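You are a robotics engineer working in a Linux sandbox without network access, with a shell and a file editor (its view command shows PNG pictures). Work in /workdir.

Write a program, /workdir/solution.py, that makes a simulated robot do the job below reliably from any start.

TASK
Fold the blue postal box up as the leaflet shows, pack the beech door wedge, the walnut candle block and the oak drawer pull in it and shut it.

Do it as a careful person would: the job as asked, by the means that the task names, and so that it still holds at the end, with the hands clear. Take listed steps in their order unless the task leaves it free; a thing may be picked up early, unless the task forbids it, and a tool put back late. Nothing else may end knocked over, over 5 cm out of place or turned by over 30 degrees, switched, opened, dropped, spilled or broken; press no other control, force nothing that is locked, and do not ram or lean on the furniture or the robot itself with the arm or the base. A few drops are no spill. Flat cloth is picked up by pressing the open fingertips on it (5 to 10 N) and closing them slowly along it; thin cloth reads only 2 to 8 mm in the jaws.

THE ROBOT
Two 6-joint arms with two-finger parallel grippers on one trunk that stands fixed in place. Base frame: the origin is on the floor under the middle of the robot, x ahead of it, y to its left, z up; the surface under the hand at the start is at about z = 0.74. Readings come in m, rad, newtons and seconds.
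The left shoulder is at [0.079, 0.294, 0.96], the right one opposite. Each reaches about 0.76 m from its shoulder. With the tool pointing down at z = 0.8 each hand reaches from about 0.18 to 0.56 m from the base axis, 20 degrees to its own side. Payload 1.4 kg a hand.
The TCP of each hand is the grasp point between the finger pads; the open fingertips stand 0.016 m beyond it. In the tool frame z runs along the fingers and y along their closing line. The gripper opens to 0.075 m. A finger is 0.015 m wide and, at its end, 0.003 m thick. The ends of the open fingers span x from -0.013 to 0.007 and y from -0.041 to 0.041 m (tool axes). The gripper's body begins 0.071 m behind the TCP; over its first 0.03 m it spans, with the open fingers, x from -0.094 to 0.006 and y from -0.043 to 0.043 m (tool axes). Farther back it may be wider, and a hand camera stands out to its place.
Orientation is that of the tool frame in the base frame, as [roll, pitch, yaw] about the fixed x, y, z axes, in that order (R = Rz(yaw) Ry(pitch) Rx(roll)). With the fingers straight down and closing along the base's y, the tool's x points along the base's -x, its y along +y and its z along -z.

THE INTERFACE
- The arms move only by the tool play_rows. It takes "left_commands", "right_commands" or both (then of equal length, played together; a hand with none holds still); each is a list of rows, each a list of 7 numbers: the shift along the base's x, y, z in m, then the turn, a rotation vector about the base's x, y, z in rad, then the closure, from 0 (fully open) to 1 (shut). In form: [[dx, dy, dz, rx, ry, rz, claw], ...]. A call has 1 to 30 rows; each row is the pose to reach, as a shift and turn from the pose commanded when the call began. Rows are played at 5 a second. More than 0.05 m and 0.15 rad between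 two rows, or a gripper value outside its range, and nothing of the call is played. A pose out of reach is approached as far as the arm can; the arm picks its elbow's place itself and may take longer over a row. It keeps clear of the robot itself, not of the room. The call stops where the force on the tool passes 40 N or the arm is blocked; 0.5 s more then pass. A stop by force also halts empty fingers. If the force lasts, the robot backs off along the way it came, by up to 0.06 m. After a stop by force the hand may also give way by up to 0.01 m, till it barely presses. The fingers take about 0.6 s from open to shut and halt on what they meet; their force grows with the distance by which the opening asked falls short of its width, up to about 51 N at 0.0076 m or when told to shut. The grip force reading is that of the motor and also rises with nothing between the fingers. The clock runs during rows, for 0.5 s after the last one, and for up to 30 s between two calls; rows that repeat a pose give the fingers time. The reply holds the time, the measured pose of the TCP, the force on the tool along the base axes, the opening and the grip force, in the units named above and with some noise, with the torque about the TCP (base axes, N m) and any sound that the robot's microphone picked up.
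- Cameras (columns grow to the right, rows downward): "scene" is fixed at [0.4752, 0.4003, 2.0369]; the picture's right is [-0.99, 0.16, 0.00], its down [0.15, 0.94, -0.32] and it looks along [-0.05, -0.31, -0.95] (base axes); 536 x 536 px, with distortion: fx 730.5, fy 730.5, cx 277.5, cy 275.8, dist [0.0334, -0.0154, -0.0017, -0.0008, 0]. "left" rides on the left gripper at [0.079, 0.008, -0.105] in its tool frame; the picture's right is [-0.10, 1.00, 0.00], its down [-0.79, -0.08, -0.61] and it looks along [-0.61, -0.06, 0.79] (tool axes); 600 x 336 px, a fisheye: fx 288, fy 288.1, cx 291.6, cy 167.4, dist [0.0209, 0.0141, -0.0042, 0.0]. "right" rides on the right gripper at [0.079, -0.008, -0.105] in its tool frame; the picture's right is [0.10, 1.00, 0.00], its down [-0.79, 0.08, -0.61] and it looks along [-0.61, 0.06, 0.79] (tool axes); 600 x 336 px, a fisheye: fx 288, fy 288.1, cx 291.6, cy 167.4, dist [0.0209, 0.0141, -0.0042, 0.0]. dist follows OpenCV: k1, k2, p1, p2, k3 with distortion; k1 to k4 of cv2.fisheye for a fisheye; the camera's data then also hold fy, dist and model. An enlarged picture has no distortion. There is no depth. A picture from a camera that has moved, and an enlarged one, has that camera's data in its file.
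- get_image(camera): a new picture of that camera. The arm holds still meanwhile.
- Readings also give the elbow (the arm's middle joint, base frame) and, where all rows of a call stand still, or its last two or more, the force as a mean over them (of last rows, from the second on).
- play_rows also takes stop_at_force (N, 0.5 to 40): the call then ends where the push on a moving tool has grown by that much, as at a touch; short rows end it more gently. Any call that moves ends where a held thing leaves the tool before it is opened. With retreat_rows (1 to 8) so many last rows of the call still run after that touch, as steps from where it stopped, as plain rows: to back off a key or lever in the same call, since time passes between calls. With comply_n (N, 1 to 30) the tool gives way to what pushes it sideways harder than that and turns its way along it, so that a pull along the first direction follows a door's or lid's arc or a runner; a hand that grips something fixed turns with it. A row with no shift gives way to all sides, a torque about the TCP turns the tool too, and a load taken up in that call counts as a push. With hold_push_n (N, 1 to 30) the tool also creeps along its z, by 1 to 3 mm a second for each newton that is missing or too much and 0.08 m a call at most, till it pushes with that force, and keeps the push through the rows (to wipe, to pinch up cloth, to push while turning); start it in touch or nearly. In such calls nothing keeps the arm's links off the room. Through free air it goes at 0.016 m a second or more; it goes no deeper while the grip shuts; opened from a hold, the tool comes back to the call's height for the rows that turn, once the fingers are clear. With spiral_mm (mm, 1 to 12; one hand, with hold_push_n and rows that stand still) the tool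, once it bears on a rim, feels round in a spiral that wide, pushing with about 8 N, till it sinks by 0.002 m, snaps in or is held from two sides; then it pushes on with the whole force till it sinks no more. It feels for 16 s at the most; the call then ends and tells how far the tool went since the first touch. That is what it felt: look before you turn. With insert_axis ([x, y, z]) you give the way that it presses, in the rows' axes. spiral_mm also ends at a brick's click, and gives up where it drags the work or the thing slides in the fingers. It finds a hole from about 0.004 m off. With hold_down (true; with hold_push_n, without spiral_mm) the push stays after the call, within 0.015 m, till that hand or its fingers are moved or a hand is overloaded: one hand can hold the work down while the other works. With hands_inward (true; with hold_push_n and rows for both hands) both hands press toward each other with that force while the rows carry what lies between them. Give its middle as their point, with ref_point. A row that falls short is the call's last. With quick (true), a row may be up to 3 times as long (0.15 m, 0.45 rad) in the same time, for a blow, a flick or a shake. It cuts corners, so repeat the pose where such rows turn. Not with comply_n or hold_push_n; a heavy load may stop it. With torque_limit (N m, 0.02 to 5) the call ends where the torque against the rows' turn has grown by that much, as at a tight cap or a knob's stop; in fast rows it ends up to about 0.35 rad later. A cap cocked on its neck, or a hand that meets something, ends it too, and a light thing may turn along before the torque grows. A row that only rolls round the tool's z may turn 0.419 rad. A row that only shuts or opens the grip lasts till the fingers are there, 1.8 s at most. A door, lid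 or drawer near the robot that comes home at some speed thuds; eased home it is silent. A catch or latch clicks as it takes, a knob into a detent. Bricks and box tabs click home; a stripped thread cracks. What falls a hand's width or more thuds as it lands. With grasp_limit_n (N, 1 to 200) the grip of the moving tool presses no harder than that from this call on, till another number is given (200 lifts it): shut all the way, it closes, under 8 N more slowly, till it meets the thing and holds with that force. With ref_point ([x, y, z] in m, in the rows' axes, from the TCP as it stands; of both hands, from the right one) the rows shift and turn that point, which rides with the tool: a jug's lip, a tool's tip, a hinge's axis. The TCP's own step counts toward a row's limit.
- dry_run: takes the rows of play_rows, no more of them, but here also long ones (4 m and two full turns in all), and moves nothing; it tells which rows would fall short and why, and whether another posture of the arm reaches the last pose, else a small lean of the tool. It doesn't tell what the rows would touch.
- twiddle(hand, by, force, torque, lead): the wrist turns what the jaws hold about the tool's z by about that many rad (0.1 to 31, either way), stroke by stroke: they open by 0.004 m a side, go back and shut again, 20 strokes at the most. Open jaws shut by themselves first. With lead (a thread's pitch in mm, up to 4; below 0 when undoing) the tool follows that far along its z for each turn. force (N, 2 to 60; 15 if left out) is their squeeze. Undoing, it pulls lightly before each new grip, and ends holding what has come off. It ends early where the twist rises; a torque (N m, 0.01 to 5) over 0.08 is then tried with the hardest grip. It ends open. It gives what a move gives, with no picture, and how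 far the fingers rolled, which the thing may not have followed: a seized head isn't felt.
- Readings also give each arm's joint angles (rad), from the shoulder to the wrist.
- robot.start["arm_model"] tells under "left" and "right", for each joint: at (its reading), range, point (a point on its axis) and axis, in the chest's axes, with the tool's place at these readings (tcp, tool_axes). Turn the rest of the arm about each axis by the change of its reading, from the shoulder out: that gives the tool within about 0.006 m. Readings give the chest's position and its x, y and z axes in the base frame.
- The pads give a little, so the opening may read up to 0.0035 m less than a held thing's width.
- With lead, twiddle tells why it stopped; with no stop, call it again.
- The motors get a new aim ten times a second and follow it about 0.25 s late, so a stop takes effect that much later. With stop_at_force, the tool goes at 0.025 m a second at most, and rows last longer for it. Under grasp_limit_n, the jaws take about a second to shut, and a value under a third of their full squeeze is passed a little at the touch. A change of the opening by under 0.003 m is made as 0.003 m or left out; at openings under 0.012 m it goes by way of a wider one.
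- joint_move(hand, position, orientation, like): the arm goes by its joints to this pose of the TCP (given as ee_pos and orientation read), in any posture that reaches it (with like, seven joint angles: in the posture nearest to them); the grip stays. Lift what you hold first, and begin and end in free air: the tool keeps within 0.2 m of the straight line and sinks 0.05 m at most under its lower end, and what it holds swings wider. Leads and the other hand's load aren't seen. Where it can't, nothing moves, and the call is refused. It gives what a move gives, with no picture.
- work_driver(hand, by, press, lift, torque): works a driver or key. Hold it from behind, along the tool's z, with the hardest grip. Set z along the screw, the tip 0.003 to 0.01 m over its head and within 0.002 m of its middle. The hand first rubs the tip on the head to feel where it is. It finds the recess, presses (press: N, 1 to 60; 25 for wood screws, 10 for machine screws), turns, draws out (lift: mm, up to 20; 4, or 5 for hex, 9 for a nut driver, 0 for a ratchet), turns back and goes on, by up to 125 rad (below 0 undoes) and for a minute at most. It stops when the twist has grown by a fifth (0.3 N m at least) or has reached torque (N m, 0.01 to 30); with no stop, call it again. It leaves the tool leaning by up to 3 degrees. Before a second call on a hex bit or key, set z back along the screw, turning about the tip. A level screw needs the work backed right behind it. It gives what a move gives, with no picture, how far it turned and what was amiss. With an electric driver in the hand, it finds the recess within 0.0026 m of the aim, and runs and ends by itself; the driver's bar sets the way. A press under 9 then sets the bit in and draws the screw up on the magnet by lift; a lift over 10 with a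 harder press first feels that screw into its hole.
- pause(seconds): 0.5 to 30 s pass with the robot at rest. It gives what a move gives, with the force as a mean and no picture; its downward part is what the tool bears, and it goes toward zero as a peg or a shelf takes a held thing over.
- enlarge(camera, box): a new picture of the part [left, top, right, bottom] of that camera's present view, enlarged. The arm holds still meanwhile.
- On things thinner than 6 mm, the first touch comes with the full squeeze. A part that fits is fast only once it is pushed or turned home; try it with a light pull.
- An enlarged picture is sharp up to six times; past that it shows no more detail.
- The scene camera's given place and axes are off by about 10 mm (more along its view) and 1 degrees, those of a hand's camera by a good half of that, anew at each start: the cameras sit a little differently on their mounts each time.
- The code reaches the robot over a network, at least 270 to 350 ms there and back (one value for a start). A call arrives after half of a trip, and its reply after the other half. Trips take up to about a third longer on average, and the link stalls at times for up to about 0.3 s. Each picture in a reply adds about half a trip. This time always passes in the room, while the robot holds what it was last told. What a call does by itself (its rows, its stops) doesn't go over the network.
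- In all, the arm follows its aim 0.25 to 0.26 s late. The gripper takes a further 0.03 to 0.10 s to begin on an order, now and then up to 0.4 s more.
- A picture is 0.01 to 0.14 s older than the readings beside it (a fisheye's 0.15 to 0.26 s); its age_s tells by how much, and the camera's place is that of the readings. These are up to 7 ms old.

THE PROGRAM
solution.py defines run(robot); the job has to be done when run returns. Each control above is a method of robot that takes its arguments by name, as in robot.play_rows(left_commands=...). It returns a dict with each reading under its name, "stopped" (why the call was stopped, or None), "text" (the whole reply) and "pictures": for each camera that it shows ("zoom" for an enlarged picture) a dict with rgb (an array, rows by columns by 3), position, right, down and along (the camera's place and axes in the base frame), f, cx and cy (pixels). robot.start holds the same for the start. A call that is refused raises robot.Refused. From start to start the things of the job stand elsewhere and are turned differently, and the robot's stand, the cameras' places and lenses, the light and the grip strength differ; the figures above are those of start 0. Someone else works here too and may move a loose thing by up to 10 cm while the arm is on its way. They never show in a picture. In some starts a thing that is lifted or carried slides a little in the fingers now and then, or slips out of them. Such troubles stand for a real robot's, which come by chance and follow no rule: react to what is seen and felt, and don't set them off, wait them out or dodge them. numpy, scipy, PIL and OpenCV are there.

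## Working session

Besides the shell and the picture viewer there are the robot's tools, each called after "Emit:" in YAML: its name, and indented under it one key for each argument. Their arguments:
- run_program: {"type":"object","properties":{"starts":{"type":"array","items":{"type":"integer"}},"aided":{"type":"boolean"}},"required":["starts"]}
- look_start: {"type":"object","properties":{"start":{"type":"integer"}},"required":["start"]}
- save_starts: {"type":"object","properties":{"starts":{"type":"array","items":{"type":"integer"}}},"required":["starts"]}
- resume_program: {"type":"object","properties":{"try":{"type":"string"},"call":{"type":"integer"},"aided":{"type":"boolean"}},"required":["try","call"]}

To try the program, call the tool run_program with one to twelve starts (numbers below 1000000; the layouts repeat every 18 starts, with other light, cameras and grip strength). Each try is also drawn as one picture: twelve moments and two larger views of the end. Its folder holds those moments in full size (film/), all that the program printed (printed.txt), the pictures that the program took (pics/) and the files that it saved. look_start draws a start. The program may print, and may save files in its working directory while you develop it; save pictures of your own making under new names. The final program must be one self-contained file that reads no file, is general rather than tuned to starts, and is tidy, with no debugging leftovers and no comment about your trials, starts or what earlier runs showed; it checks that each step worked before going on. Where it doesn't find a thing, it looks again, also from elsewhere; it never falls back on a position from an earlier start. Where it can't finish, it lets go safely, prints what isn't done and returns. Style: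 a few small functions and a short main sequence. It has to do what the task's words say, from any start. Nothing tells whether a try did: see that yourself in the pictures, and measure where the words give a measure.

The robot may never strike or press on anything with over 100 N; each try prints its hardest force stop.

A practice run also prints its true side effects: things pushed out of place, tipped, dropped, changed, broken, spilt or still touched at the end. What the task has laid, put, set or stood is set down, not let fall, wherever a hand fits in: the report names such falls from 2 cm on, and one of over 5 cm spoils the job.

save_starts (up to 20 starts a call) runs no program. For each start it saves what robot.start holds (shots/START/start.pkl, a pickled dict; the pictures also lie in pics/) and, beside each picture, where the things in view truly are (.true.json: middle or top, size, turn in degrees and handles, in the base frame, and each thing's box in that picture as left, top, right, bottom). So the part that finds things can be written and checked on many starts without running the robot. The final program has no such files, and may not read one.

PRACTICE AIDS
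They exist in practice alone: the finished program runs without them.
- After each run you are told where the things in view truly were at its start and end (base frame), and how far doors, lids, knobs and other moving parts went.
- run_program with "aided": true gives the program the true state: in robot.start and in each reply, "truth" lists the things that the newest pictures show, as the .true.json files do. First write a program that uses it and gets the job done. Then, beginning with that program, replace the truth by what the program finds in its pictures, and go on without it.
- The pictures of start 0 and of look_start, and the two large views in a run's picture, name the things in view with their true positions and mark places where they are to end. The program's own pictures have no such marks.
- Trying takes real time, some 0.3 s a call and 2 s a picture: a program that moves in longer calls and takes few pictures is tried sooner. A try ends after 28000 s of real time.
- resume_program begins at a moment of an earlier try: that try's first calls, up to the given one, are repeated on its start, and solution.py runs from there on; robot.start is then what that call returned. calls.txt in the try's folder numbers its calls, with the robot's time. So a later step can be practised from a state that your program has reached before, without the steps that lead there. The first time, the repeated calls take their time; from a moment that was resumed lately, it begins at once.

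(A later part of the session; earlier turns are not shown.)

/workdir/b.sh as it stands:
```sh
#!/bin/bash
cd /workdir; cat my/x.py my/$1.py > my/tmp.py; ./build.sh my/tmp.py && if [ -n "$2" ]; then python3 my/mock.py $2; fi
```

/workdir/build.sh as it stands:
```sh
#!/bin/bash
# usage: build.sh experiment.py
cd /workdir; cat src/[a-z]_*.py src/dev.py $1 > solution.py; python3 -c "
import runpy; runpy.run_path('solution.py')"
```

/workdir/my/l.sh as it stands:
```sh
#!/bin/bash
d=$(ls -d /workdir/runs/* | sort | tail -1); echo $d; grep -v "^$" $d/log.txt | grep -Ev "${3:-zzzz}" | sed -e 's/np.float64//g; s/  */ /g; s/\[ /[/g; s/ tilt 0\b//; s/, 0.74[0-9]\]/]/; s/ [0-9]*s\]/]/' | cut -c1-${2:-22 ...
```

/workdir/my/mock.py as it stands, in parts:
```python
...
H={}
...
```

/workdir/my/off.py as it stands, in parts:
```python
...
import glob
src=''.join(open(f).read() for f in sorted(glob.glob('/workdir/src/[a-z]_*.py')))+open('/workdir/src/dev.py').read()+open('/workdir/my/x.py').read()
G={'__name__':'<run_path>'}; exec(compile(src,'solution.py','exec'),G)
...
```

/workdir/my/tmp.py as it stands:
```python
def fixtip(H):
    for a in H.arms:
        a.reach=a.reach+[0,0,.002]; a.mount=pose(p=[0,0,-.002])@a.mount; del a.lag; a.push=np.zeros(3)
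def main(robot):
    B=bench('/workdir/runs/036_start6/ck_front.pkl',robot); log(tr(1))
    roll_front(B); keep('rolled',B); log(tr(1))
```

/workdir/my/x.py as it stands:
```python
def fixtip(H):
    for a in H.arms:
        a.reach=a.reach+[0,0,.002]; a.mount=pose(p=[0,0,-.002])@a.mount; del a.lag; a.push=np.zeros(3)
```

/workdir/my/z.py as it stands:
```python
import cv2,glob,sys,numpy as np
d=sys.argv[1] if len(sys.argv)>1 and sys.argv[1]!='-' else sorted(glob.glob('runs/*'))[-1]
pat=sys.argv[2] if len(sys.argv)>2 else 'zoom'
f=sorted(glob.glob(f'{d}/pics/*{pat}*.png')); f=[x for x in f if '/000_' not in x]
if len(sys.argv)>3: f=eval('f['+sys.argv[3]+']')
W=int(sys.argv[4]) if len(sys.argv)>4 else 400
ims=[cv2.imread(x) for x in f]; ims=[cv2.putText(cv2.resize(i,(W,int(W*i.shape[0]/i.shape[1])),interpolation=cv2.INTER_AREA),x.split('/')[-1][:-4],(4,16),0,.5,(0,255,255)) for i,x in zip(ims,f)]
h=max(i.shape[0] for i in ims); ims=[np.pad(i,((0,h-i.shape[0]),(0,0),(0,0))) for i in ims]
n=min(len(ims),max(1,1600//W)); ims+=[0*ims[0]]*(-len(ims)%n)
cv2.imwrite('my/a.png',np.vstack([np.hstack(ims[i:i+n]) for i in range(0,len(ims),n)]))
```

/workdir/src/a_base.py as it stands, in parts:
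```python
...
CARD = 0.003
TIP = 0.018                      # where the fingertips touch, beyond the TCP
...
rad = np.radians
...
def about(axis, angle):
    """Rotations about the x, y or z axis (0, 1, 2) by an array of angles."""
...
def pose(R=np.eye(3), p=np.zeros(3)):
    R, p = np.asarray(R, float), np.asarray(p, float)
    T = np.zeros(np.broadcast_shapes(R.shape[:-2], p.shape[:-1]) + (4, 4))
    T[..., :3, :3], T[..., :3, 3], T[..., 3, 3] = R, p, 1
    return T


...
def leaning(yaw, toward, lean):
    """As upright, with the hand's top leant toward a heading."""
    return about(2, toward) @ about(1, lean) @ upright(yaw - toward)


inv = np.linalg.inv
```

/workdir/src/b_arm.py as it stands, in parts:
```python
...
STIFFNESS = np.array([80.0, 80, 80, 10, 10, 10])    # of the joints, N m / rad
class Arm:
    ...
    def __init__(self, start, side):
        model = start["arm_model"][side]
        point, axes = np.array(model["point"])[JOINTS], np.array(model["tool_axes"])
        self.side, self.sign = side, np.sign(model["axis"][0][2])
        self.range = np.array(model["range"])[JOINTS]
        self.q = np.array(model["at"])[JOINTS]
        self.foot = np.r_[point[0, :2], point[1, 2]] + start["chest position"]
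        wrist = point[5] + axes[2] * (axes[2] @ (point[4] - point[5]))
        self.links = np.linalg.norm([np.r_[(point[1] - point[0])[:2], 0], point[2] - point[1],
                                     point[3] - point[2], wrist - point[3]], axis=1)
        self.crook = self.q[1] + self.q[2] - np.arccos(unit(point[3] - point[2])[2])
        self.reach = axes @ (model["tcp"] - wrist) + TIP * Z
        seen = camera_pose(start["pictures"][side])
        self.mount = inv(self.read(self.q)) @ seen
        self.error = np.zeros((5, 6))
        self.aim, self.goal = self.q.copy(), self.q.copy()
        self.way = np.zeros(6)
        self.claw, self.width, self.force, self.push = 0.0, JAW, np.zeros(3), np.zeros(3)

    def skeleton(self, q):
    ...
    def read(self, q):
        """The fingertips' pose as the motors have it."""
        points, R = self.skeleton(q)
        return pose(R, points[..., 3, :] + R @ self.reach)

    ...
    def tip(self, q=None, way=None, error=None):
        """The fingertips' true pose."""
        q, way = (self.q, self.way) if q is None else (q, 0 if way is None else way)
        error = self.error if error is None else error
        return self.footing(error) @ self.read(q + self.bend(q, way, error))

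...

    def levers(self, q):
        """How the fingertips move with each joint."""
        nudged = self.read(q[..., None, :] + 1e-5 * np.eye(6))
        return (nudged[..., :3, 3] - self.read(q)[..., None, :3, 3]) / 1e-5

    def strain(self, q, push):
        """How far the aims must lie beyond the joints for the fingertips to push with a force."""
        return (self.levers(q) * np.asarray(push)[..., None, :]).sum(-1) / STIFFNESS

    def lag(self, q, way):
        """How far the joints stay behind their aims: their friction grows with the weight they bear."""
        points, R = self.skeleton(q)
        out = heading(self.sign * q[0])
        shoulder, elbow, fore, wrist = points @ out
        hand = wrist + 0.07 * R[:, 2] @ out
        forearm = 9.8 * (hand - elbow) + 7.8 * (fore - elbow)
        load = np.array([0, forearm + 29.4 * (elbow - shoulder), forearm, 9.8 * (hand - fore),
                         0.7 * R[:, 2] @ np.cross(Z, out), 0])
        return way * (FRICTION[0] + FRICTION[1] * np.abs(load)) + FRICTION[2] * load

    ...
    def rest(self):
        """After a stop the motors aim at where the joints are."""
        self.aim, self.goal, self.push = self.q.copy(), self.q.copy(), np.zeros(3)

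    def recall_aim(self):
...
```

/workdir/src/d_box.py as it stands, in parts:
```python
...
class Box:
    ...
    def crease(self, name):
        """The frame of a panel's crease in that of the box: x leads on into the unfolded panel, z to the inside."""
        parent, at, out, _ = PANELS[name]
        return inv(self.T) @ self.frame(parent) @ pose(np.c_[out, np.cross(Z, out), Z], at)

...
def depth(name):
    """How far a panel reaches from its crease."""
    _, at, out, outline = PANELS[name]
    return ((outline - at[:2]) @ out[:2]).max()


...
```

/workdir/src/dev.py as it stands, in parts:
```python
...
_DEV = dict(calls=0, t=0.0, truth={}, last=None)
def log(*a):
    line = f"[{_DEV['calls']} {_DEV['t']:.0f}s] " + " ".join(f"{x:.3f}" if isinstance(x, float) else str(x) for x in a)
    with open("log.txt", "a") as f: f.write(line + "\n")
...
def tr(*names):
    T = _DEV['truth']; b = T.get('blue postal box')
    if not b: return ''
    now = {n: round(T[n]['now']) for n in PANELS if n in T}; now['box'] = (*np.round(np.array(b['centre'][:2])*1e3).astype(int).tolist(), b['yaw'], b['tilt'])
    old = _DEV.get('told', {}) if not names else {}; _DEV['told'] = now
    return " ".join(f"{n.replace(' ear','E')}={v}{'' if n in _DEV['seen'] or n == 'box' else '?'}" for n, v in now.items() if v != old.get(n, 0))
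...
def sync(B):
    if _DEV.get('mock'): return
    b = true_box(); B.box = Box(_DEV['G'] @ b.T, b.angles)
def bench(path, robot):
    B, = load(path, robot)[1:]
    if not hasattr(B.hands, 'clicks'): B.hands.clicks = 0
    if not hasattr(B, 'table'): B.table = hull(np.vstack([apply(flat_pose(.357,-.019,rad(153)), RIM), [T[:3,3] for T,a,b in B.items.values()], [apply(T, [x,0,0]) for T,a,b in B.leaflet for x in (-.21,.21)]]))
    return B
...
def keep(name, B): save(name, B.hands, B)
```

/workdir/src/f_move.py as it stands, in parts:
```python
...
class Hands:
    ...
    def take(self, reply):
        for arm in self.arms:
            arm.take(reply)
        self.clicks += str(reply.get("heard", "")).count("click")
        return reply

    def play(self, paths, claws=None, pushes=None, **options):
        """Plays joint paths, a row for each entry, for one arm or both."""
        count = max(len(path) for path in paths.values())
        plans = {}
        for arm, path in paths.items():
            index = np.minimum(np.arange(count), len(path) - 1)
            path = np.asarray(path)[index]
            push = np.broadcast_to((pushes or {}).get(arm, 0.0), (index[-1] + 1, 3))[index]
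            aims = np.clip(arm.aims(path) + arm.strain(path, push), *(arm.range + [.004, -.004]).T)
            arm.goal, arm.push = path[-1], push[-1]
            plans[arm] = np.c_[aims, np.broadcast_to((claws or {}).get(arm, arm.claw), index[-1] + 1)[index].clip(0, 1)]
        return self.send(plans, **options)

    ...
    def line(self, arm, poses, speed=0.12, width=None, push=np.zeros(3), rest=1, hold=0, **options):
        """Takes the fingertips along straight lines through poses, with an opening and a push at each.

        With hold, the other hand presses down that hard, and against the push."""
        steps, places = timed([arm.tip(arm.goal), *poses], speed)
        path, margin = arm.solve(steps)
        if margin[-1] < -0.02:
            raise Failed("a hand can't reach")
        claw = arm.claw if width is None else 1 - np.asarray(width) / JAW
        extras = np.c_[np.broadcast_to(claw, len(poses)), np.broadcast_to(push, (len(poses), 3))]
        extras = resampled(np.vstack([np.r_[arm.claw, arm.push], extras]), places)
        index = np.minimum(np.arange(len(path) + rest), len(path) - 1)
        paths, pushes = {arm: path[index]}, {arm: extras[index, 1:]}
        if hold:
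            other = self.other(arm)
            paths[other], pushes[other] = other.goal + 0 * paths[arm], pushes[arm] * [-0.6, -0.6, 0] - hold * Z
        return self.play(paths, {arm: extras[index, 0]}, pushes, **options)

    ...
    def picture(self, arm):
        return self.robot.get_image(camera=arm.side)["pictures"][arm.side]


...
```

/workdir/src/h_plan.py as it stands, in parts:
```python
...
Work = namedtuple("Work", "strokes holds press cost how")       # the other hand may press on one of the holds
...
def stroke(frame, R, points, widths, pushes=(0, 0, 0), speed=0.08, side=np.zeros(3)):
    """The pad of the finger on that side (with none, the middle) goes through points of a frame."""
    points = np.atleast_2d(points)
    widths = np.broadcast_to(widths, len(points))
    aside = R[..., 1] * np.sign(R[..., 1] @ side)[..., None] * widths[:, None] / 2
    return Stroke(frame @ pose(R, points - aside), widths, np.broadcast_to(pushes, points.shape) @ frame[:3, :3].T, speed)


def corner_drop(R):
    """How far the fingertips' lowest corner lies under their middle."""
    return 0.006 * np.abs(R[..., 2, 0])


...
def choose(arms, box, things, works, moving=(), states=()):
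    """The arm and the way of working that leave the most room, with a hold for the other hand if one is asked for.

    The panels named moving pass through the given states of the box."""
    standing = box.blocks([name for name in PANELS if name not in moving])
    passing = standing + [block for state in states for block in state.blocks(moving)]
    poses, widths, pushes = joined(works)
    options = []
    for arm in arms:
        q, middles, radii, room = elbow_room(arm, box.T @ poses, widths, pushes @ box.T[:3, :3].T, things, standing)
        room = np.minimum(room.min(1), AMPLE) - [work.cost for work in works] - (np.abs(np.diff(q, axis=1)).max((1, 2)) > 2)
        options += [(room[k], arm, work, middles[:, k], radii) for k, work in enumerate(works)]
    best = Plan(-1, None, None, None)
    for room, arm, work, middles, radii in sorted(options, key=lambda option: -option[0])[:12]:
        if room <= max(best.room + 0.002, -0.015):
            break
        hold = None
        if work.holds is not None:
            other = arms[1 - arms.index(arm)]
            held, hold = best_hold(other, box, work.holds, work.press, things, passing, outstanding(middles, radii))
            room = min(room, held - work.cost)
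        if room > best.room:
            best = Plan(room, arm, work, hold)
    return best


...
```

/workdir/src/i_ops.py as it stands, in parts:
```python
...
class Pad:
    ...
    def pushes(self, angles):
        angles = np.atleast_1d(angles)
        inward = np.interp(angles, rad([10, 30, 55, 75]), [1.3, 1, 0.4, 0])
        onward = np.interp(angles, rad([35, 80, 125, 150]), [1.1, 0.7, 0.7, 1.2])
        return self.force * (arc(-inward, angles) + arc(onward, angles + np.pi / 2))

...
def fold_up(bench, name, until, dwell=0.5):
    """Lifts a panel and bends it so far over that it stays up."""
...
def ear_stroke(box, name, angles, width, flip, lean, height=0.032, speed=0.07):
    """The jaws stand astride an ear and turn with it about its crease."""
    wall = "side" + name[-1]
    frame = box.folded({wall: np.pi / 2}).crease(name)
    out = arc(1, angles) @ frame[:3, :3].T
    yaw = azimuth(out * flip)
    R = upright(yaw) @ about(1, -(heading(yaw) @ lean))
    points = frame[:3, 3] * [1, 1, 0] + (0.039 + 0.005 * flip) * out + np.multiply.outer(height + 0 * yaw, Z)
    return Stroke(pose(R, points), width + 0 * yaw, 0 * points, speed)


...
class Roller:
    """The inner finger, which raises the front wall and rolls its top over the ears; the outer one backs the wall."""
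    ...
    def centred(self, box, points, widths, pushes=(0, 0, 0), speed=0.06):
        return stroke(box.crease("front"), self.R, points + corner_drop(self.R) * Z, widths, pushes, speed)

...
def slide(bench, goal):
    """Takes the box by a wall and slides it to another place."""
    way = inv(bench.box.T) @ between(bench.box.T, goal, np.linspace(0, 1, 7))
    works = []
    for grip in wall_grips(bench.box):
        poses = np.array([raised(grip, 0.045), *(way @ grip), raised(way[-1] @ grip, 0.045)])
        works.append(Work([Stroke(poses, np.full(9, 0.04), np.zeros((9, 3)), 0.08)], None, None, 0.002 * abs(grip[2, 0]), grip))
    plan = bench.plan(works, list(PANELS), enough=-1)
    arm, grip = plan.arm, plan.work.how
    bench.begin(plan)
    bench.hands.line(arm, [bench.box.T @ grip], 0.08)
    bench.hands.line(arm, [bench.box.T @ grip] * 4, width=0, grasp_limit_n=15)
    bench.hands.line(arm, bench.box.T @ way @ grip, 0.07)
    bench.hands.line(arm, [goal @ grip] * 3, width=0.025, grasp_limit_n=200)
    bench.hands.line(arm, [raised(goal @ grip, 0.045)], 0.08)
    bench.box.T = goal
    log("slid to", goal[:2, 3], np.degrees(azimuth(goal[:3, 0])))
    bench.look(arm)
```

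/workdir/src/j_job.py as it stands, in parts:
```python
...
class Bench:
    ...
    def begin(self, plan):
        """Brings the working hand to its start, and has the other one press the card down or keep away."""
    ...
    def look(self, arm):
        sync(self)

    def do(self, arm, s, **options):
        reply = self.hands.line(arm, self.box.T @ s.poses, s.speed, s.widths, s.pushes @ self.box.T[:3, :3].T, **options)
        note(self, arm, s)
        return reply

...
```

```bash
cd /workdir && cat > my/e19.py <<'E'
def resync(H, arm):
    T = arm.read(arm.aim) @ pose(p=-TIP*Z)
    r = H.take(H.robot.joint_move(hand=arm.side, position=T[:3,3].tolist(), orientation=Rotation.from_matrix(T[:3,:3]).as_euler('xyz').tolist(), like=np.insert(arm.aim,2,0).tolist()))
    log('joint_move', r['stopped'], 'aim-q', (arm.aim-arm.q)*1e3, 'lag', arm.lag(arm.q, arm.way)*1e3, 'off', (arm.tip()[:3,3]-arm.tip(arm.goal)[:3,3])*1e3)
def main(robot):
    B=bench('/workdir/runs/039_start6/ck_rolled.pkl',robot); log(tr(1)); H=B.hands
    for arm in H.arms:
        log('before', (arm.aim-arm.q)*1e3, 'lag', arm.lag(arm.q, arm.way)*1e3, 'off', (arm.tip()[:3,3]-arm.tip(arm.goal)[:3,3])*1e3)
        resync(H, arm)
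    arm=H.left; T=arm.tip(arm.goal)
    for d in ([0,.03,.02],[0,0,0],[.03,0,.02],[0,0,0]):
        H.line(arm,[pose(p=d)@T]); log('off', (arm.tip()[:3,3]-arm.tip(arm.goal)[:3,3])*1e3,(arm.aim-arm.q-arm.lag(arm.q,arm.way))*1e3)
    resync(H, arm)
    roller=Roller((inv(B.box.T@B.box.crease('front'))@T)[:3,:3]); box=B.box
    top=np.array([-.006,0,.054])
    B.do(arm, roller.centred(box,[top+.012*Z]*2,.003))
    B.do(arm, roller.centred(box,[top],.003,-2*Z))
    for press in (16,24,30):
        B.do(arm, roller.centred(box, [top] * 2, 0.003, -press * Z))
        if H.clicks>=2: break
    B.do(arm, roller.centred(box, [top, top + 0.03 * Z], 0.003))
    B.look(arm); keep('latched',B)
    fold_up(B,'wing-',rad(172),3); keep('wing-',B); log(tr(1))
E
./b.sh e19 12 | cut -c1-150
```

```text
[250 56s]    angle 142.450 offset [27.693  0.    -0.93 ]
[251 58s]   at [-47 209  -3] off [ 10   4 -12] w40 
[251 58s]    angle 142.450 offset [18.822  0.     5.808]
[252 60s]   at [-38 209   4] off [  9   4 -11] w40 
[252 60s]    angle 142.450 offset [14.169  0.     8.994]
[253 62s]   at [-34 209   7] off [  9   4 -11] w40 
[253 62s]    angle 175.616 offset [11.732  0.    10.493]
[254 62s] 
[255 64s]   at [-71 205  71] off [0 0 0] w40 
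[256 67s] CHECKPOINT wing- call 256
[256 67s] front=90? rim=73? inner=106? side+=88? backE+=85? frontE+=90? side-=88? backE-=94? frontE-=90? box=(346, 4, 158.0, 0)
```

Emit:
resume_program:
  try: "039_start6"
  call: 221
  aided: true

```text
start 6: the program ran to its end; ended at 676 s after 37 calls; force stops 0; side effects: post box lid is still touched; picture: runs/040_start6/film.png
truly, at the start (base frame, m): blue postal box middle [0.357, -0.019, 0.741], turned 153.0 degrees; beech door wedge middle [0.608, 0.043, 0.754], turned 100.0 degrees; blue postal box inside top [0.356, -0.02, 0.743], turned 153.0 degrees; walnut candle block middle [0.675, -0.045, 0.754], turned 155.0 degrees; oak drawer pull middle [0.562, 0.226, 0.754], turned 47.0 degrees; blue postal box right front ear middle [0.305, 0.128, 0.741], turned to -0.0 degrees (shut 90.0, open 0.0); blue postal box front wall middle [0.405, 0.077, 0.741], turned to -0.0 degrees (shut 90.0, open 0.0); blue postal box wall top middle [0.418, 0.103, 0.741], turned to -0.0 degrees (shut 90.0, open 0.0); blue postal box right side middle [0.256, 0.032, 0.741], turned to 0.0 degrees (shut 90.0, open 0.0); blue postal box inner wall middle [0.431, 0.128, 0.741], turned to -0.0 degrees (shut 90.0, open 0.0); blue postal box back wall middle [0.308, -0.115, 0.741], turned to -0.0 degrees (shut 90.0, open 0.0); blue postal box lid middle [0.262, -0.206, 0.741], turned to 0.0 degrees (shut 90.0, open 0.0); blue postal box left back ear middle [0.409, -0.165, 0.741], turned to 0.0 degrees (shut 90.0, open 0.0); blue postal box left lid wing middle [0.352, -0.254, 0.741], turned to 0.0 degrees (shut 90.0, open 0.0); blue postal box right back ear middle [0.209, -0.064, 0.741], turned to 0.0 degrees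 (shut 90.0, open 0.0); blue postal box right lid wing middle [0.17, -0.163, 0.741], turned to 0.0 degrees (shut 90.0, open 0.0)
truly, at the end (base frame, m): blue postal box middle [0.408, 0.03, 0.742], turned 159.0 degrees; beech door wedge middle [0.608, 0.043, 0.754], turned 100.0 degrees; blue postal box inside top [0.408, 0.029, 0.743], turned 159.0 degrees; walnut candle block middle [0.675, -0.045, 0.754], turned 155.0 degrees; oak drawer pull middle [0.562, 0.226, 0.754], turned 47.0 degrees; blue postal box lid middle [0.332, -0.165, 0.741], turned to 0.1 degrees (shut 90.0, open 0.0); blue postal box back wall middle [0.369, -0.07, 0.741], turned to -0.1 degrees (shut 90.0, open 0.0); blue postal box left lid wing middle [0.426, -0.205, 0.742], turned to 0.4 degrees (shut 90.0, open 0.0); blue postal box right back ear middle [0.324, -0.024, 0.768], turned to 84.6 degrees (shut 90.0, open 0.0); blue postal box right lid wing middle [0.236, -0.131, 0.742], turned to 0.3 degrees (shut 90.0, open 0.0); blue postal box left back ear middle [0.435, -0.062, 0.767], turned to 93.6 degrees (shut 90.0, open 0.0); blue postal box lid flap middle [0.297, -0.255, 0.742], turned to 0.1 degrees (shut 90.0, open 0.0); box leaflet middle [0.547, -0.325, 0.873], turned -130.0 degrees; blue postal box right side middle [0.327, 0.062, 0.767], turned to 88.8 degrees (shut 90.0, open 0.0); blue postal box left side middle [0.489, -0.001, 0.767], turned to 89.3 degrees (shut 90.0, open 0.0); blue postal box inner wall middle [0.435, 0.1, 0.768], turned to 97.8 degrees (shut 90.0, open 0.0)
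truly, parts that move: blue postal box right front ear turns from 90 (shut) to 0 (open) degrees: -0 at the start, -0 to 114.1 on the way, 89.6 at the end; blue postal box front wall turns from 90 (shut) to 0 (open) degrees: -0 at the start, -0 to 93.3 on the way, 89.5 at the end; blue postal box wall top turns from 90 (shut) to 0 (open) degrees: -0 at the start, -0 to 81.3 on the way, 81.3 at the end; blue postal box right side turns from 90 (shut) to 0 (open) degrees: 0 at the start, 0 to 88.8 on the way, 88.8 at the end; blue postal box inner wall turns from 90 (shut) to 0 (open) degrees: -0 at the start, -0 to 107.4 on the way, 97.8 at the end; blue postal box back wall turns from 90 (shut) to 0 (open) degrees: -0 at the start, -0.2 to 0.9 on the way, -0.1 at the end; blue postal box lid turns from 90 (shut) to 0 (open) degrees: 0 at the start, -0.2 to 0.1 on the way, 0.1 at the end; blue postal box left back ear turns from 90 (shut) to 0 (open) degrees: 0 at the start, 0 to 93.6 on the way, 93.6 at the end
Traceback (most recent call last):
  File "solution.py", line 1248, in run
    main(robot)
    ~~~~^^^^^^^
  File "solution.py", line 1311, in main
    fold_up(B,'wing-',rad(172),3); keep('wing-',B); log(tr(1))
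    ~~~~~~~^^^^^^^^^^^^^^^^^^^^^^
  File "solution.py", line 905, in fold_up
    raise Failed("the " + name + " doesn't come up")
<run_path>.Failed: the wing- doesn't come up
```

```bash
cd /workdir && my/l.sh 64 200 "route|aim off|bend|angle"
```

```text
/workdir/runs/040_start6
[221] front=90 rim=73 inner=106 side+=88 backE+=85 frontE+=90 side-=88 backE-=94 frontE-=90 box=(346, 4, 158.0, 0)
[221] before [9.86 -28.349 -21.284 7.92 -0.038 13.12 ] lag [8.2 -26.499 -18.673 13.114 12.793 12.7 ] off [-0.28 3.937 -1.344]
[222] joint_move None aim-q [9.86 -27.349 -19.284 7.92 -2.038 13.12 ] lag [8.2 -26.506 -18.702 13.13 12.811 12.7 ] off [0.647 3.691 -0.499]
[222] before [-10.164 -27.773 -25.785 27.208 10.617 -16.601] lag [-8.2 -24.804 -16.294 12.136 13.326 -12.7 ] off [-0.174 -0.093 -3.052]
[223] joint_move None aim-q [-10.164 -25.773 -22.785 20.208 10.617 -15.601] lag [-8.2 -24.792 -16.321 12.147 13.326 -12.7 ] off [-0.456 -0.286 -1.723]
[224] off [1.505 -1.165 1.126] [1.225 1.75 1.621 4.254 3.771 2.839]
[225] off [-1.099 1.997 -1.05 ] [1.66 -2.914 0.362 -6.986 -0.722 4.42 ]
[226] off [-0.086 0.234 -1.111] [1.033 2.7 -9.181 10.573 2.38 3.97 ]
[227] off [-0.225 0.763 -0.161] [1.66 -5.766 8.674 -11.975 1.297 2.42 ]
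[228] joint_move None aim-q [9.86 -32.354 21.115 -24.085 11.962 15.12 ] lag [8.2 -26.583 13.437 -13.11 12.684 12.7 ] off [-0.096 1.13 -0.382]
[229] at [1 -77 68] off [1 -1 -1] w2 
[230] at [4 -77 57] off [4 -1 0] w2 rim=74 inner=105
[231] TEXT ['heard: click, click']
[231] at [6 -76 54] off [6 -1 -3] w2 rim=81 inner=98 side+=89 side-=89
[232] at [1 -76 86] off [1 0 -1] w2 
[232] CHECKPOINT latched call 232
[232] search -0.016 367 0.004 28.2s
[232] plan ['floor'] 0.020 left 0.0s p[-86. -40. 76.] cam 90 lean 0 to -180
[238] slid to [0.4 0.03] 157.872
[238] plan ['wing-'] 0.008 right 69.0s p[-112. 205. 53.] cam 91 lean 16 to -108 HOLD p[28. 187. 4.] cam -88 lean 30 to -9
[239] TEXT ['left hand out of reach, approached as far as the arm can: row 30 (row 30: the arm would meet the other arm; short by 0.01 m and 0.14 rad)', 'right hand out of reach, approached as far as 
[240] TEXT ['left hand out of reach, approached as far as the arm can: row 1 (row 1: the arm would meet the other arm; short by 0.01 m and 0.122 rad)', 'right hand out of reach, approached as far as t
[241] TEXT ['left hand out of reach, approached as far as the arm can: row 1 (row 1: the arm would meet the other arm; short by 0.008 m and 0.122 rad)', 'right hand out of reach, approached as far as 
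[243] at [-120 210 16] off [-8 5 12] w40 box=(408, 30, 159.0, 0)
[244] at [-29 225 32] off [76 20 29] w40 
[245] at [-21 227 66] off [69 22 35] w40 
[246] at [-115 213 70] off [-3 8 26] w40 
[247] at [-121 210 16] off [-9 5 13] w40 
[248] at [-28 225 32] off [76 20 29] w40 
[249] at [-21 228 66] off [69 23 35] w40 
[250] at [-116 213 69] off [-5 8 26] w40 
[251] at [-121 210 16] off [-9 5 13] w40 
[252] at [-27 226 31] off [78 21 28] w40 
[253] at [-21 228 66] off [69 23 35] w40 
[254] at [-116 216 69] off [-4 11 26] w40 
[255] at [-120 211 14] off [-8 6 11] w40 
[256] at [-27 226 31] off [78 21 28] w40 
[257] at [-21 228 65] off [69 23 34] w40 
[258] at [-116 213 69] off [-4 8 26] w40 
[258] Traceback (most recent call last):
 File "solution.py", line 1248, in run
 main(robot)
 ~~~~^^^^^^^
 File "solution.py", line 1311, in main
 fold_up(B,'wing-',rad(172),3); keep('wing-',B); log(tr(1))
 ~~~~~~~^^^^^^^^^^^^^^^^^^^^^^
 File "solution.py", line 905, in fold_up
 raise Failed("the " + name + " doesn't come up")
<run_path>.Failed: the wing- doesn't come up
```

```bash
cd /workdir
python3 - <<'E'
p='src/b_arm.py'; s=open(p).read()
a=s.index("    def levers(self, q):"); b=s.index("    def lag(self, q, way):")
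s=s[:a]+'''    def strain(self, q, push):
        """How far the aims must lie beyond the joints for the fingertips to give a force and a torque."""
        T, nudged = self.read(q)[..., None, :, :], self.read(q[..., None, :] + 1e-5 * np.eye(6))
        spin = (nudged[..., :3, :3] @ np.swapaxes(T[..., :3, :3], -1, -2))[..., [2, 0, 1], [1, 2, 0]]
        levers = np.concatenate([nudged[..., :3, 3] - T[..., :3, 3], spin], -1) / 1e-5
        return (levers * wrench(push)[..., None, :]).sum(-1) / STIFFNESS

'''+s[b:]
s=s.replace("np.zeros(3), np.zeros(3)\n","np.zeros(3), np.zeros(6)\n").replace("self.q.copy(), np.zeros(3)\n","self.q.copy(), np.zeros(6)\n")
open(p,'w').write(s)
p='src/a_base.py'; s=open(p).read()
s=s.replace('''inv = np.linalg.inv''','''def wrench(push, R=np.eye(3)):
    """A force followed by a torque (none, if only a force is given), turned by R."""
    push = np.asarray(push, float)
    return np.concatenate([push[..., :3] @ R.T, push[..., 3:] @ R.T if push.shape[-1] > 3 else 0 * push], -1)


inv = np.linalg.inv''')
open(p,'w').write(s)
p='src/f_move.py'; s=open(p).read()
s=s.replace("np.broadcast_to((pushes or {}).get(arm, 0.0), (index[-1] + 1, 3))[index]","np.broadcast_to((pushes or {}).get(arm, 0.0), (index[-1] + 1, 6))[index]")
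s=s.replace("np.broadcast_to(push, (len(poses), 3))]","np.broadcast_to(wrench(push), (len(poses), 6))]")
s=s.replace("pushes[arm] * [-0.6, -0.6, 0] - hold * Z","wrench(pushes[arm][:, :3] * [-0.6, -0.6, 0] - hold * Z)")
open(p,'w').write(s)
p='src/h_plan.py'; s=open(p).read()
s=s.replace("np.broadcast_to(pushes, points.shape) @ frame[:3, :3].T, speed)","wrench(pushes, frame[:3, :3]) + np.zeros((len(points), 6)), speed)")
s=s.replace("aside = R[..., 1] * np.sign(R[..., 1] @ side)[..., None]","aside = R[..., 1] * np.sign(R[..., 1] @ side)[..., None]")
s=s.replace("pushes @ box.T[:3, :3].T, things","wrench(pushes, box.T[:3, :3]), things")
open(p,'w').write(s)
p='src/j_job.py'; s=open(p).read()
s=s.replace("s.pushes @ self.box.T[:3, :3].T","wrench(s.pushes, self.box.T[:3, :3])")
open(p,'w').write(s)
p='src/i_ops.py'; s=open(p).read()
s=s.replace("width + 0 * yaw, 0 * points, speed)","width + 0 * yaw, wrench(0 * points), speed)").replace("np.zeros((9, 3))","np.zeros((9, 6))")
open(p,'w').write(s)
p='src/dev.py'; s=open(p).read()
s=s.replace("    if not hasattr(B, 'table')","    for a in B.hands.arms: a.push = wrench(a.push)\n    if not hasattr(B, 'table')")
open(p,'w').write(s)
E
cat > my/e20.py <<'E'
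class Nip:
    def __init__(s, name, yaw, along, pitch=0): s.name, s.yaw, s.along, s.pitch, s.r = name, yaw, along, pitch, depth(name)
    def stroke(s, box, back, rolls, widths, press=0, lift=0, height=0, speed=0.05, side=0):
        back, rolls, widths, press, lift, height, side = np.broadcast_arrays(*map(np.atleast_1d, (back, rolls, widths, press, lift, height, side)))
        R = leaning(s.yaw + 0*rolls, np.pi + 0*rolls, rolls) @ about(1, s.pitch)
        pts = np.c_[-back, s.along + 0*back, CARD/2 + height + corner_drop(R) + 0.002*np.sin(rolls).clip(0)]
        push = np.c_[-side, 0*back, lift - press, 0*back, -(press + lift)*widths/2*np.cos(rolls), 0*back]
        return stroke(box.crease(s.name), R, pts, widths, push, speed, -X)
def nip_works(box, name):
    frame = box.crease(name); works=[]
    for along in {"side": (0, 0.045, -0.045), "wing": np.array([0.225, 0.205, 0.245]) * frame[1, 1], "flap": (0, 0.035, -0.035)}[name[:4]]:
        for yaw in (np.pi/2, -np.pi/2):
            for pitch in (0, 15, -15, 30, -30):
                n = Nip(name, yaw, along, rad(pitch))
                works.append(Work([n.stroke(box, .027, 0, .075, height=.05), n.stroke(box, .027, rad([0, 30, 15]), [.07, .06, .02], 20, 5)], None, None, abs(pitch)/8e3, n))
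    return works
def hand_state(B, arm, n):
    T = inv(B.box.T @ B.box.crease(n.name)) @ arm.tip(); y = T[:3,1]*np.sign(T[0,1])
    log('    inner', np.round((T[:3,3]-y*arm.width/2)*1e3,1), 'outer', np.round((T[:3,3]+y*arm.width/2)*1e3,1), 'roll %.1f w %.1f grip %.0f' % (np.degrees(np.arcsin(y[2])), arm.width*1e3, _DEV['last'].get(arm.side+'_grasp_force',0)), arm.force, tr())
def main(robot):
    B=bench('/workdir/runs/040_start6/ck_latched.pkl',robot); log(tr(1)); H=B.hands
    globals()['note']=lambda *a:None
    name='wing-'
    plan=B.plan(nip_works(B.box,name),[name],[],enough=0.002); arm,n=plan.arm,plan.work.how
    B.begin(plan); B.look(arm); keep('over',B); box=B.box
    def do(s,**k): B.do(arm,s,**k); hand_state(B,arm,n)
    a=.075-n.r-.005; r0=rad(-2.5)
    do(n.stroke(box,a,r0,.075,height=[.02,.006,.006]))
    do(n.stroke(box,a,r0,.075,[3,8,20,20],[-1,-3,-2,-2]))
    for k in range(4):
        w=a+n.r*np.cos(B.box.angles[name])
        do(n.stroke(box,a,r0*(k==0),[w,w-.004,w-.006,w-.006,w-.006],20,-1,side=3),grasp_limit_n=16)
        for rho in (8,16,25):
            do(n.stroke(box,a,rad([rho]),min(arm.width-.008,w-.006),22,5,side=3))
        if arm.width<.04: break
        do(n.stroke(box,a,rad([25,12,0]),[.075]*3,18,0))
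        H.picture(arm); sync(B); log(tr())
    H.picture(arm)
E
./b.sh e20 12 | cut -c1-150
```

```text
[232 582s] plan ['wing-'] 0.009 right 0.0s p[-92. 245.  56.] cam 90 lean 30 to -90
[232 582s] route 0 2.793 0.000
[233 5s]    aim off left 0.074
[233 5s]    aim off right 0.095
[233 5s] CHECKPOINT over call 233
[234 8s]     inner [ -27.4 -244.9   10.5] outer [  47.6 -244.9    7.2] roll -2.5 w 75.0 grip 0 [0 0 0] 
[235 10s]     inner [  -5.3 -191.2  -58. ] outer [  69.4 -195.5  -53.4] roll 3.5 w 75.0 grip 0 [0 0 0] 
[236 11s]     inner [ -25.1 -199.2  -54. ] outer [  38.7 -203.6  -54.8] roll -0.7 w 64.0 grip 0 [0 0 0] 
[237 13s]     inner [ -32.  -209.1  -39.4] outer [  23.1 -215.2  -31.4] roll 8.2 w 56.0 grip 0 [0 0 0] 
[238 15s]     inner [ -40.1 -212.   -37.8] outer [   6.1 -218.4  -26.4] roll 13.7 w 48.0 grip 0 [0 0 0] 
[239 16s]     inner [ -47.4 -214.6  -38.7] outer [ -10.4 -221.1  -24.9] roll 20.2 w 40.0 grip 0 [0 0 0] 
```

Emit:
resume_program:
  try: "040_start6"
  call: 232
  aided: true

```text
start 6: the program ran to its end; ended at 635 s after 28 calls; force stops 0; side effects: post box lid is still touched; picture: runs/041_start6/film.png
truly, at the start (base frame, m): blue postal box middle [0.357, -0.019, 0.741], turned 153.0 degrees; beech door wedge middle [0.608, 0.043, 0.754], turned 100.0 degrees; blue postal box inside top [0.356, -0.02, 0.743], turned 153.0 degrees; walnut candle block middle [0.675, -0.045, 0.754], turned 155.0 degrees; oak drawer pull middle [0.562, 0.226, 0.754], turned 47.0 degrees; blue postal box right front ear middle [0.305, 0.128, 0.741], turned to -0.0 degrees (shut 90.0, open 0.0); blue postal box front wall middle [0.405, 0.077, 0.741], turned to -0.0 degrees (shut 90.0, open 0.0); blue postal box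 wall top middle [0.418, 0.103, 0.741], turned to -0.0 degrees (shut 90.0, open 0.0); blue postal box right side middle [0.256, 0.032, 0.741], turned to 0.0 degrees (shut 90.0, open 0.0); blue postal box inner wall middle [0.431, 0.128, 0.741], turned to -0.0 degrees (shut 90.0, open 0.0); blue postal box back wall middle [0.308, -0.115, 0.741], turned to -0.0 degrees (shut 90.0, open 0.0); blue postal box lid middle [0.262, -0.206, 0.741], turned to 0.0 degrees (shut 90.0, open 0.0); blue postal box left back ear middle [0.409, -0.165, 0.741], turned to 0.0 degrees (shut 90.0, open 0.0); blue postal box left lid wing middle [0.352, -0.254, 0.741], turned to 0.0 degrees (shut 90.0, open 0.0); blue postal box right back ear middle [0.209, -0.064, 0.741], turned to 0.0 degrees (shut 90.0, open 0.0); blue postal box right lid wing middle [0.17, -0.163, 0.741], turned to 0.0 degrees (shut 90.0, open 0.0)
truly, at the end (base frame, m): blue postal box middle [0.344, 0.009, 0.742], turned 159.0 degrees; beech door wedge middle [0.608, 0.043, 0.754], turned 100.0 degrees; blue postal box inside top [0.344, 0.007, 0.743], turned 159.0 degrees; walnut candle block middle [0.675, -0.045, 0.754], turned 155.0 degrees; oak drawer pull middle [0.562, 0.226, 0.754], turned 47.0 degrees; blue postal box left lid wing middle [0.362, -0.226, 0.742], turned to 0.6 degrees (shut 90.0, open 0.0); blue postal box lid middle [0.268, -0.186, 0.741], turned to 0.1 degrees (shut 90.0, open 0.0); blue postal box lid flap middle [0.233, -0.277, 0.742], turned to 0.2 degrees (shut 90.0, open 0.0); blue postal box back wall middle [0.305, -0.091, 0.742], turned to -0.2 degrees (shut 90.0, open 0.0); blue postal box left back ear middle [0.371, -0.084, 0.768], turned to 93.6 degrees (shut 90.0, open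 0.0); blue postal box right lid wing middle [0.172, -0.152, 0.742], turned to 0.3 degrees (shut 90.0, open 0.0); box leaflet middle [0.547, -0.325, 0.873], turned -130.0 degrees; blue postal box right back ear middle [0.26, -0.045, 0.768], turned to 84.6 degrees (shut 90.0, open 0.0); blue postal box left side middle [0.426, -0.023, 0.767], turned to 88.8 degrees (shut 90.0, open 0.0); blue postal box right side middle [0.263, 0.04, 0.767], turned to 88.8 degrees (shut 90.0, open 0.0); blue postal box inner wall middle [0.372, 0.078, 0.768], turned to 97.8 degrees (shut 90.0, open 0.0)
truly, parts that move: blue postal box right front ear turns from 90 (shut) to 0 (open) degrees: -0 at the start, -0 to 89.6 on the way, 89.6 at the end; blue postal box front wall turns from 90 (shut) to 0 (open) degrees: -0 at the start, -0 to 89.7 on the way, 89.5 at the end; blue postal box wall top turns from 90 (shut) to 0 (open) degrees: -0 at the start, -0 to 81.3 on the way, 81.3 at the end; blue postal box right side turns from 90 (shut) to 0 (open) degrees: 0 at the start, 0 to 88.8 on the way, 88.8 at the end; blue postal box inner wall turns from 90 (shut) to 0 (open) degrees: -0 at the start, -0 to 106.1 on the way, 97.8 at the end; blue postal box back wall turns from 90 (shut) to 0 (open) degrees: -0 at the start, -0.2 to -0 on the way, -0.2 at the end; blue postal box lid turns from 90 (shut) to 0 (open) degrees: 0 at the start, 0 to 0.1 on the way, 0.1 at the end; blue postal box left back ear turns from 90 (shut) to 0 (open) degrees: 0 at the start, 0 to 93.6 on the way, 93.6 at the end
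```

```bash
cd /workdir && my/l.sh 44 200 "route|aim off|bend|angle"; python3 my/z.py - right : 530
```

```text
/workdir/runs/041_start6
[232] front=90 rim=81 inner=98 side+=89 backE+=85 frontE+=90 side-=89 backE-=94 frontE-=90? box=(346, 4, 158.0, 0)
[232] plan ['wing-'] 0.009 right 0.0s p[-92. 245. 56.] cam 90 lean 30 to -90
[233] CHECKPOINT over call 233
[234] inner [-28.2 -245.1 10. ] outer [46.6 -245.1 6.3] roll -2.8 w 74.9 grip 0 [-5.2 -1.8 3.5] 
[235] inner [-27. -238.9 0.6] outer [47.4 -240.5 -1.5] roll -1.6 w 74.5 grip 0 [-5.9 0.9 24.3] 
[236] inner [-25.7 -238. 0.6] outer [43.5 -239.5 -0.5] roll -0.9 w 69.2 grip 11 [6.6 -1.7 16.9] wing-=1 box=(347, 4, 158.0, 0)
[237] inner [-25.9 -238.9 1.4] outer [35.2 -240.1 11.2] roll 9.1 w 61.9 grip 0 [5.1 1.1 12.2] wing-=0
[238] inner [-25.8 -239.1 1.6] outer [26.9 -240.4 17.7] roll 17.0 w 55.1 grip 0 [6.9 0.5 12.8] 
[239] inner [-26.4 -239.4 1.5] outer [17.2 -241.1 22.4] roll 25.5 w 48.3 grip 0 [5.1 -1. 12.2] box=(348, 4, 158.0, 0)
[240] inner [-24.2 -238.2 0.7] outer [50.7 -238.6 2. ] roll 1.0 w 74.9 grip 0 [-4.8 -0.7 19.6] box=(347, 4, 158.0, 0)
[241] 
[242] inner [-26.6 -238.7 0.5] outer [41.4 -239.6 1.2] roll 0.5 w 68.0 grip 10 [7.2 -1.2 16.8] wing-=1
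[243] inner [-26.9 -239. 1.9] outer [32.1 -240.3 10.8] roll 8.6 w 59.7 grip 0 [5.3 1.1 13. ] wing-=0
[244] inner [-27. -239.1 1.8] outer [23.5 -240.5 17.1] roll 16.9 w 52.8 grip 0 [5.8 0.2 12.3] box=(347, 4, 159.0, 0)
[245] inner [-27.3 -239.4 1.6] outer [14.2 -240.8 21.5] roll 25.6 w 46.0 grip 0 [5.9 0.4 13.3] box=(348, 4, 159.0, 0)
[246] inner [-24.9 -238.4 1.2] outer [50. -238.3 1.8] roll 0.5 w 74.9 grip 0 [-4.4 0.8 20.3] box=(347, 5, 159.0, 0)
[247] 
[248] inner [-24.7 -238.1 0.6] outer [41.4 -238.5 1.3] roll 0.6 w 66.1 grip 12 [6. -2.4 16.3] wing-=2
[249] inner [-24.5 -238.8 1.5] outer [31.3 -240.2 10.7] roll 9.3 w 56.6 grip 0 [5.1 1.9 12.5] wing-=0
[250] inner [-24.7 -238.7 1.4] outer [22.8 -239.8 16.3] roll 17.4 w 49.8 grip 0 [5.5 0.7 13.1] 
[251] inner [-24.6 -238.5 1.8] outer [13.6 -239.8 20.6] roll 26.3 w 42.6 grip 0 [6.1 0.4 12.2] box=(348, 5, 159.0, 0)
[252] inner [-24.6 -238.2 0.5] outer [50.3 -238.5 1.9] roll 1.1 w 74.9 grip 0 [-4.9 1.1 20.3] wing-=1 box=(346, 7, 159.0, 0)
[253] 
[254] inner [-23.2 -237.7 0.9] outer [39.5 -238.4 1.8] roll 0.8 w 62.7 grip 0 [5. -2. 16.2] wing-=0
[255] inner [-23.9 -238.7 1.7] outer [31.5 -239.7 11.1] roll 9.7 w 56.2 grip 0 [6.2 1. 13.5] 
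[256] inner [-24.3 -238.2 1.9] outer [21.4 -239.4 16.2] roll 17.4 w 47.9 grip 0 [6.3 1.2 12.9] 
[257] inner [-24.5 -239.1 1.9] outer [11.6 -240.6 19.6] roll 26.1 w 40.3 grip 0 [6.1 -1.5 12.3] box=(347, 7, 159.0, 0)
[258] inner [-24.2 -237.9 0.8] outer [50.7 -238.1 2. ] roll 0.9 w 74.9 grip 0 [-4.4 -0.6 20.3] wing-=1 box=(344, 9, 159.0, 0)
[259] 
```

```bash
cd /workdir && python3 - <<'E'
s=open('my/e20.py').read()
s=s[:s.index('def main')]
open('my/nip.py','w').write(s)
E
sed -i 's#cat my/x.py#cat my/x.py my/nip.py#' b.sh
cat > my/e20.py <<'E'
def main(robot):
    B=bench('/workdir/runs/041_start6/ck_over.pkl',robot); log(tr(1)); H=B.hands
    globals()['note']=lambda *a:None
    name='wing-'; arm=H.right
    n=B.plan(nip_works(B.box,name),[name],[],enough=0.002).work.how
    def do(s,**k): B.do(arm,s,**k); hand_state(B,arm,n)
    a=.075-n.r-.005; r0=rad(-2.5)
    for N in (22,32):
        H.picture(arm); sync(B); box=B.box; log('N',N,tr())
        do(n.stroke(box,a,r0,.075,height=[.02,.006,.006]))
        do(n.stroke(box,a,r0,.075,[3,8,20,20],[-1,-3,-4,-4]))
        w=a+n.r
        def nip(s):
            s=s._replace(widths=0*s.widths); do(s,grasp_limit_n=N)
        nip(n.stroke(box,a,r0,[w]*6,22,-4,side=3))
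        for rho,lift in ((0,2),(2,5),(6,5),(12,5),(20,5)):
            nip(n.stroke(box,a,rad([rho]),w-rho*.00015,26,lift,side=3))
            if arm.width<.05: break
        do(n.stroke(box,a,rad([10,0]),[.075]*2,10,0))
        do(n.stroke(box,a,r0,.075,height=[0,.04]))
    H.picture(arm); log(tr())
E
./b.sh e20 2 | cut -c1-150
```

```text
[248 25s] 
```

Emit:
resume_program:
  try: "041_start6"
  call: 233
  aided: true

```text
start 6: the program ran to its end; ended at 618 s after 17 calls; force stops 0; side effects: none; picture: runs/042_start6/film.png
truly, at the start (base frame, m): blue postal box middle [0.357, -0.019, 0.741], turned 153.0 degrees; beech door wedge middle [0.608, 0.043, 0.754], turned 100.0 degrees; blue postal box inside top [0.356, -0.02, 0.743], turned 153.0 degrees; walnut candle block middle [0.675, -0.045, 0.754], turned 155.0 degrees; oak drawer pull middle [0.562, 0.226, 0.754], turned 47.0 degrees; blue postal box right front ear middle [0.305, 0.128, 0.741], turned to -0.0 degrees (shut 90.0, open 0.0); blue postal box front wall middle [0.405, 0.077, 0.741], turned to -0.0 degrees (shut 90.0, open 0.0); blue postal box wall top middle [0.418, 0.103, 0.741], turned to -0.0 degrees (shut 90.0, open 0.0); blue postal box right side middle [0.256, 0.032, 0.741], turned to 0.0 degrees (shut 90.0, open 0.0); blue postal box inner wall middle [0.431, 0.128, 0.741], turned to -0.0 degrees (shut 90.0, open 0.0); blue postal box back wall middle [0.308, -0.115, 0.741], turned to -0.0 degrees (shut 90.0, open 0.0); blue postal box lid middle [0.262, -0.206, 0.741], turned to 0.0 degrees (shut 90.0, open 0.0); blue postal box left back ear middle [0.409, -0.165, 0.741], turned to 0.0 degrees (shut 90.0, open 0.0); blue postal box left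 lid wing middle [0.352, -0.254, 0.741], turned to 0.0 degrees (shut 90.0, open 0.0); blue postal box right back ear middle [0.209, -0.064, 0.741], turned to 0.0 degrees (shut 90.0, open 0.0); blue postal box right lid wing middle [0.17, -0.163, 0.741], turned to 0.0 degrees (shut 90.0, open 0.0)
truly, at the end (base frame, m): blue postal box middle [0.34, 0.018, 0.742], turned 154.0 degrees; beech door wedge middle [0.608, 0.043, 0.754], turned 100.0 degrees; blue postal box inside top [0.339, 0.016, 0.743], turned 154.0 degrees; walnut candle block middle [0.675, -0.045, 0.754], turned 155.0 degrees; oak drawer pull middle [0.562, 0.226, 0.754], turned 47.0 degrees; blue postal box left lid wing middle [0.339, -0.218, 0.742], turned to 0.1 degrees (shut 90.0, open 0.0); blue postal box lid middle [0.249, -0.171, 0.741], turned to 0.0 degrees (shut 90.0, open 0.0); blue postal box lid flap middle [0.207, -0.259, 0.742], turned to 0.3 degrees (shut 90.0, open 0.0); blue postal box left back ear middle [0.359, -0.076, 0.768], turned to 93.6 degrees (shut 90.0, open 0.0); blue postal box back wall middle [0.293, -0.079, 0.742], turned to -0.1 degrees (shut 90.0, open 0.0); box leaflet middle [0.547, -0.325, 0.873], turned -130.0 degrees; blue postal box right lid wing middle [0.156, -0.13, 0.742], turned to 0.5 degrees (shut 90.0, open 0.0); blue postal box right back ear middle [0.252, -0.03, 0.768], turned to 84.6 degrees (shut 90.0, open 0.0); blue postal box left side middle [0.418, -0.02, 0.767], turned to 88.8 degrees (shut 90.0, open 0.0); blue postal box right side middle [0.261, 0.055, 0.767], turned to 88.8 degrees (shut 90.0, open 0.0); blue postal box inner wall middle [0.372, 0.085, 0.768], turned to 97.8 degrees (shut 90.0, open 0.0)
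truly, parts that move: blue postal box right front ear turns from 90 (shut) to 0 (open) degrees: -0 at the start, -0 to 89.6 on the way, 89.6 at the end; blue postal box front wall turns from 90 (shut) to 0 (open) degrees: -0 at the start, -0 to 89.5 on the way, 89.5 at the end; blue postal box wall top turns from 90 (shut) to 0 (open) degrees: -0 at the start, -0 to 81.3 on the way, 81.3 at the end; blue postal box right side turns from 90 (shut) to 0 (open) degrees: 0 at the start, 0 to 88.8 on the way, 88.8 at the end; blue postal box inner wall turns from 90 (shut) to 0 (open) degrees: -0 at the start, -0 to 97.8 on the way, 97.8 at the end; blue postal box back wall turns from 90 (shut) to 0 (open) degrees: -0 at the start, -0.1 to -0 on the way, -0.1 at the end; blue postal box lid turns from 90 (shut) to 0 (open) degrees: 0 at the start, 0 to 0.1 on the way, 0 at the end; blue postal box left back ear turns from 90 (shut) to 0 (open) degrees: 0 at the start, 0 to 93.6 on the way, 93.6 at the end
```

```bash
cd /workdir && my/l.sh 44 200 "route|aim off|bend|angle"
```

```text
/workdir/runs/042_start6
[233] front=90? rim=81? inner=98 side+=89 backE+=85 frontE+=90? side-=89 backE-=94 frontE-=90? box=(346, 4, 158.0, 0)
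[233] plan ['wing-'] 0.009 right 0.0s p[-92. 245. 56.] cam 90 lean 30 to -90
[234] N 22 
[235] inner [-28.9 -245.2 10.9] outer [45.9 -245. 7.3] roll -2.7 w 74.9 grip 0 [-5.6 -2.1 2.1] 
[236] inner [-28.1 -239.6 -0. ] outer [46.3 -241.2 -2.4] roll -1.8 w 74.5 grip 0 [-5.5 0.7 24.9] 
[237] inner [-25.7 -238.1 -0.2] outer [43.5 -239.5 -1.5] roll -1.1 w 69.2 grip 16 [5.2 -3.6 21.3] wing-=1 box=(347, 4, 158.0, 0)
[238] inner [-22.1 -238.2 0. ] outer [43.3 -239.5 1.7] roll 1.5 w 65.4 grip 14 [4.9 -0.8 19.3] wing-=5
[239] inner [-15.8 -238.8 0.7] outer [42.9 -239.8 5.2] roll 4.4 w 58.9 grip 10 [4.5 -2. 16.4] wing-=10
[240] inner [-6.1 -238.7 1.2] outer [41.9 -239.5 9.1] roll 9.3 w 48.6 grip 10 [6.1 -0.9 16.7] wing-=14
[241] inner [-4.8 -238.4 2. ] outer [69.4 -236.1 8.5] roll 5.0 w 74.5 grip 0 [-1.9 -2.3 11.9] wing-=0 box=(345, 6, 158.0, 0)
[242] inner [-27. -244. 43.6] outer [47.9 -243.7 40. ] roll -2.8 w 74.9 grip 0 [-1. 0.9 -3.9] box=(344, 7, 157.0, 0)
[243] N 32 
[244] inner [-28.2 -244.8 10.3] outer [46.6 -244.9 6.7] roll -2.7 w 74.9 grip 0 [0.3 -0.9 3.3] 
[245] inner [-27.6 -239.9 -0.1] outer [47.3 -241.1 -2.1] roll -1.5 w 74.9 grip 0 [-0.3 0.2 27.1] 
[246] inner [-4.8 -237.9 0.1] outer [39.7 -237.9 0.7] roll 0.8 w 44.5 grip 15 [2. -4.4 19. ] wing-=5 box=(343, 9, 157.0, 0)
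[247] inner [9.8 -236.1 0.6] outer [36.3 -236.2 2.8] roll 4.8 w 26.6 grip 0 [3. -3.4 18. ] wing-=0 box=(343, 10, 157.0, 0)
[248] inner [-1.6 -235. 1.8] outer [72.5 -232.8 9.1] roll 5.6 w 74.5 grip 0 [-0.2 -1.1 13.3] box=(341, 17, 156.0, 0)
[249] inner [-26.8 -245.4 43.5] outer [48. -245.4 40. ] roll -2.7 w 74.9 grip 0 [-0.3 -0.1 -4.3] box=(340, 18, 154.0, 0)
[250] 
```

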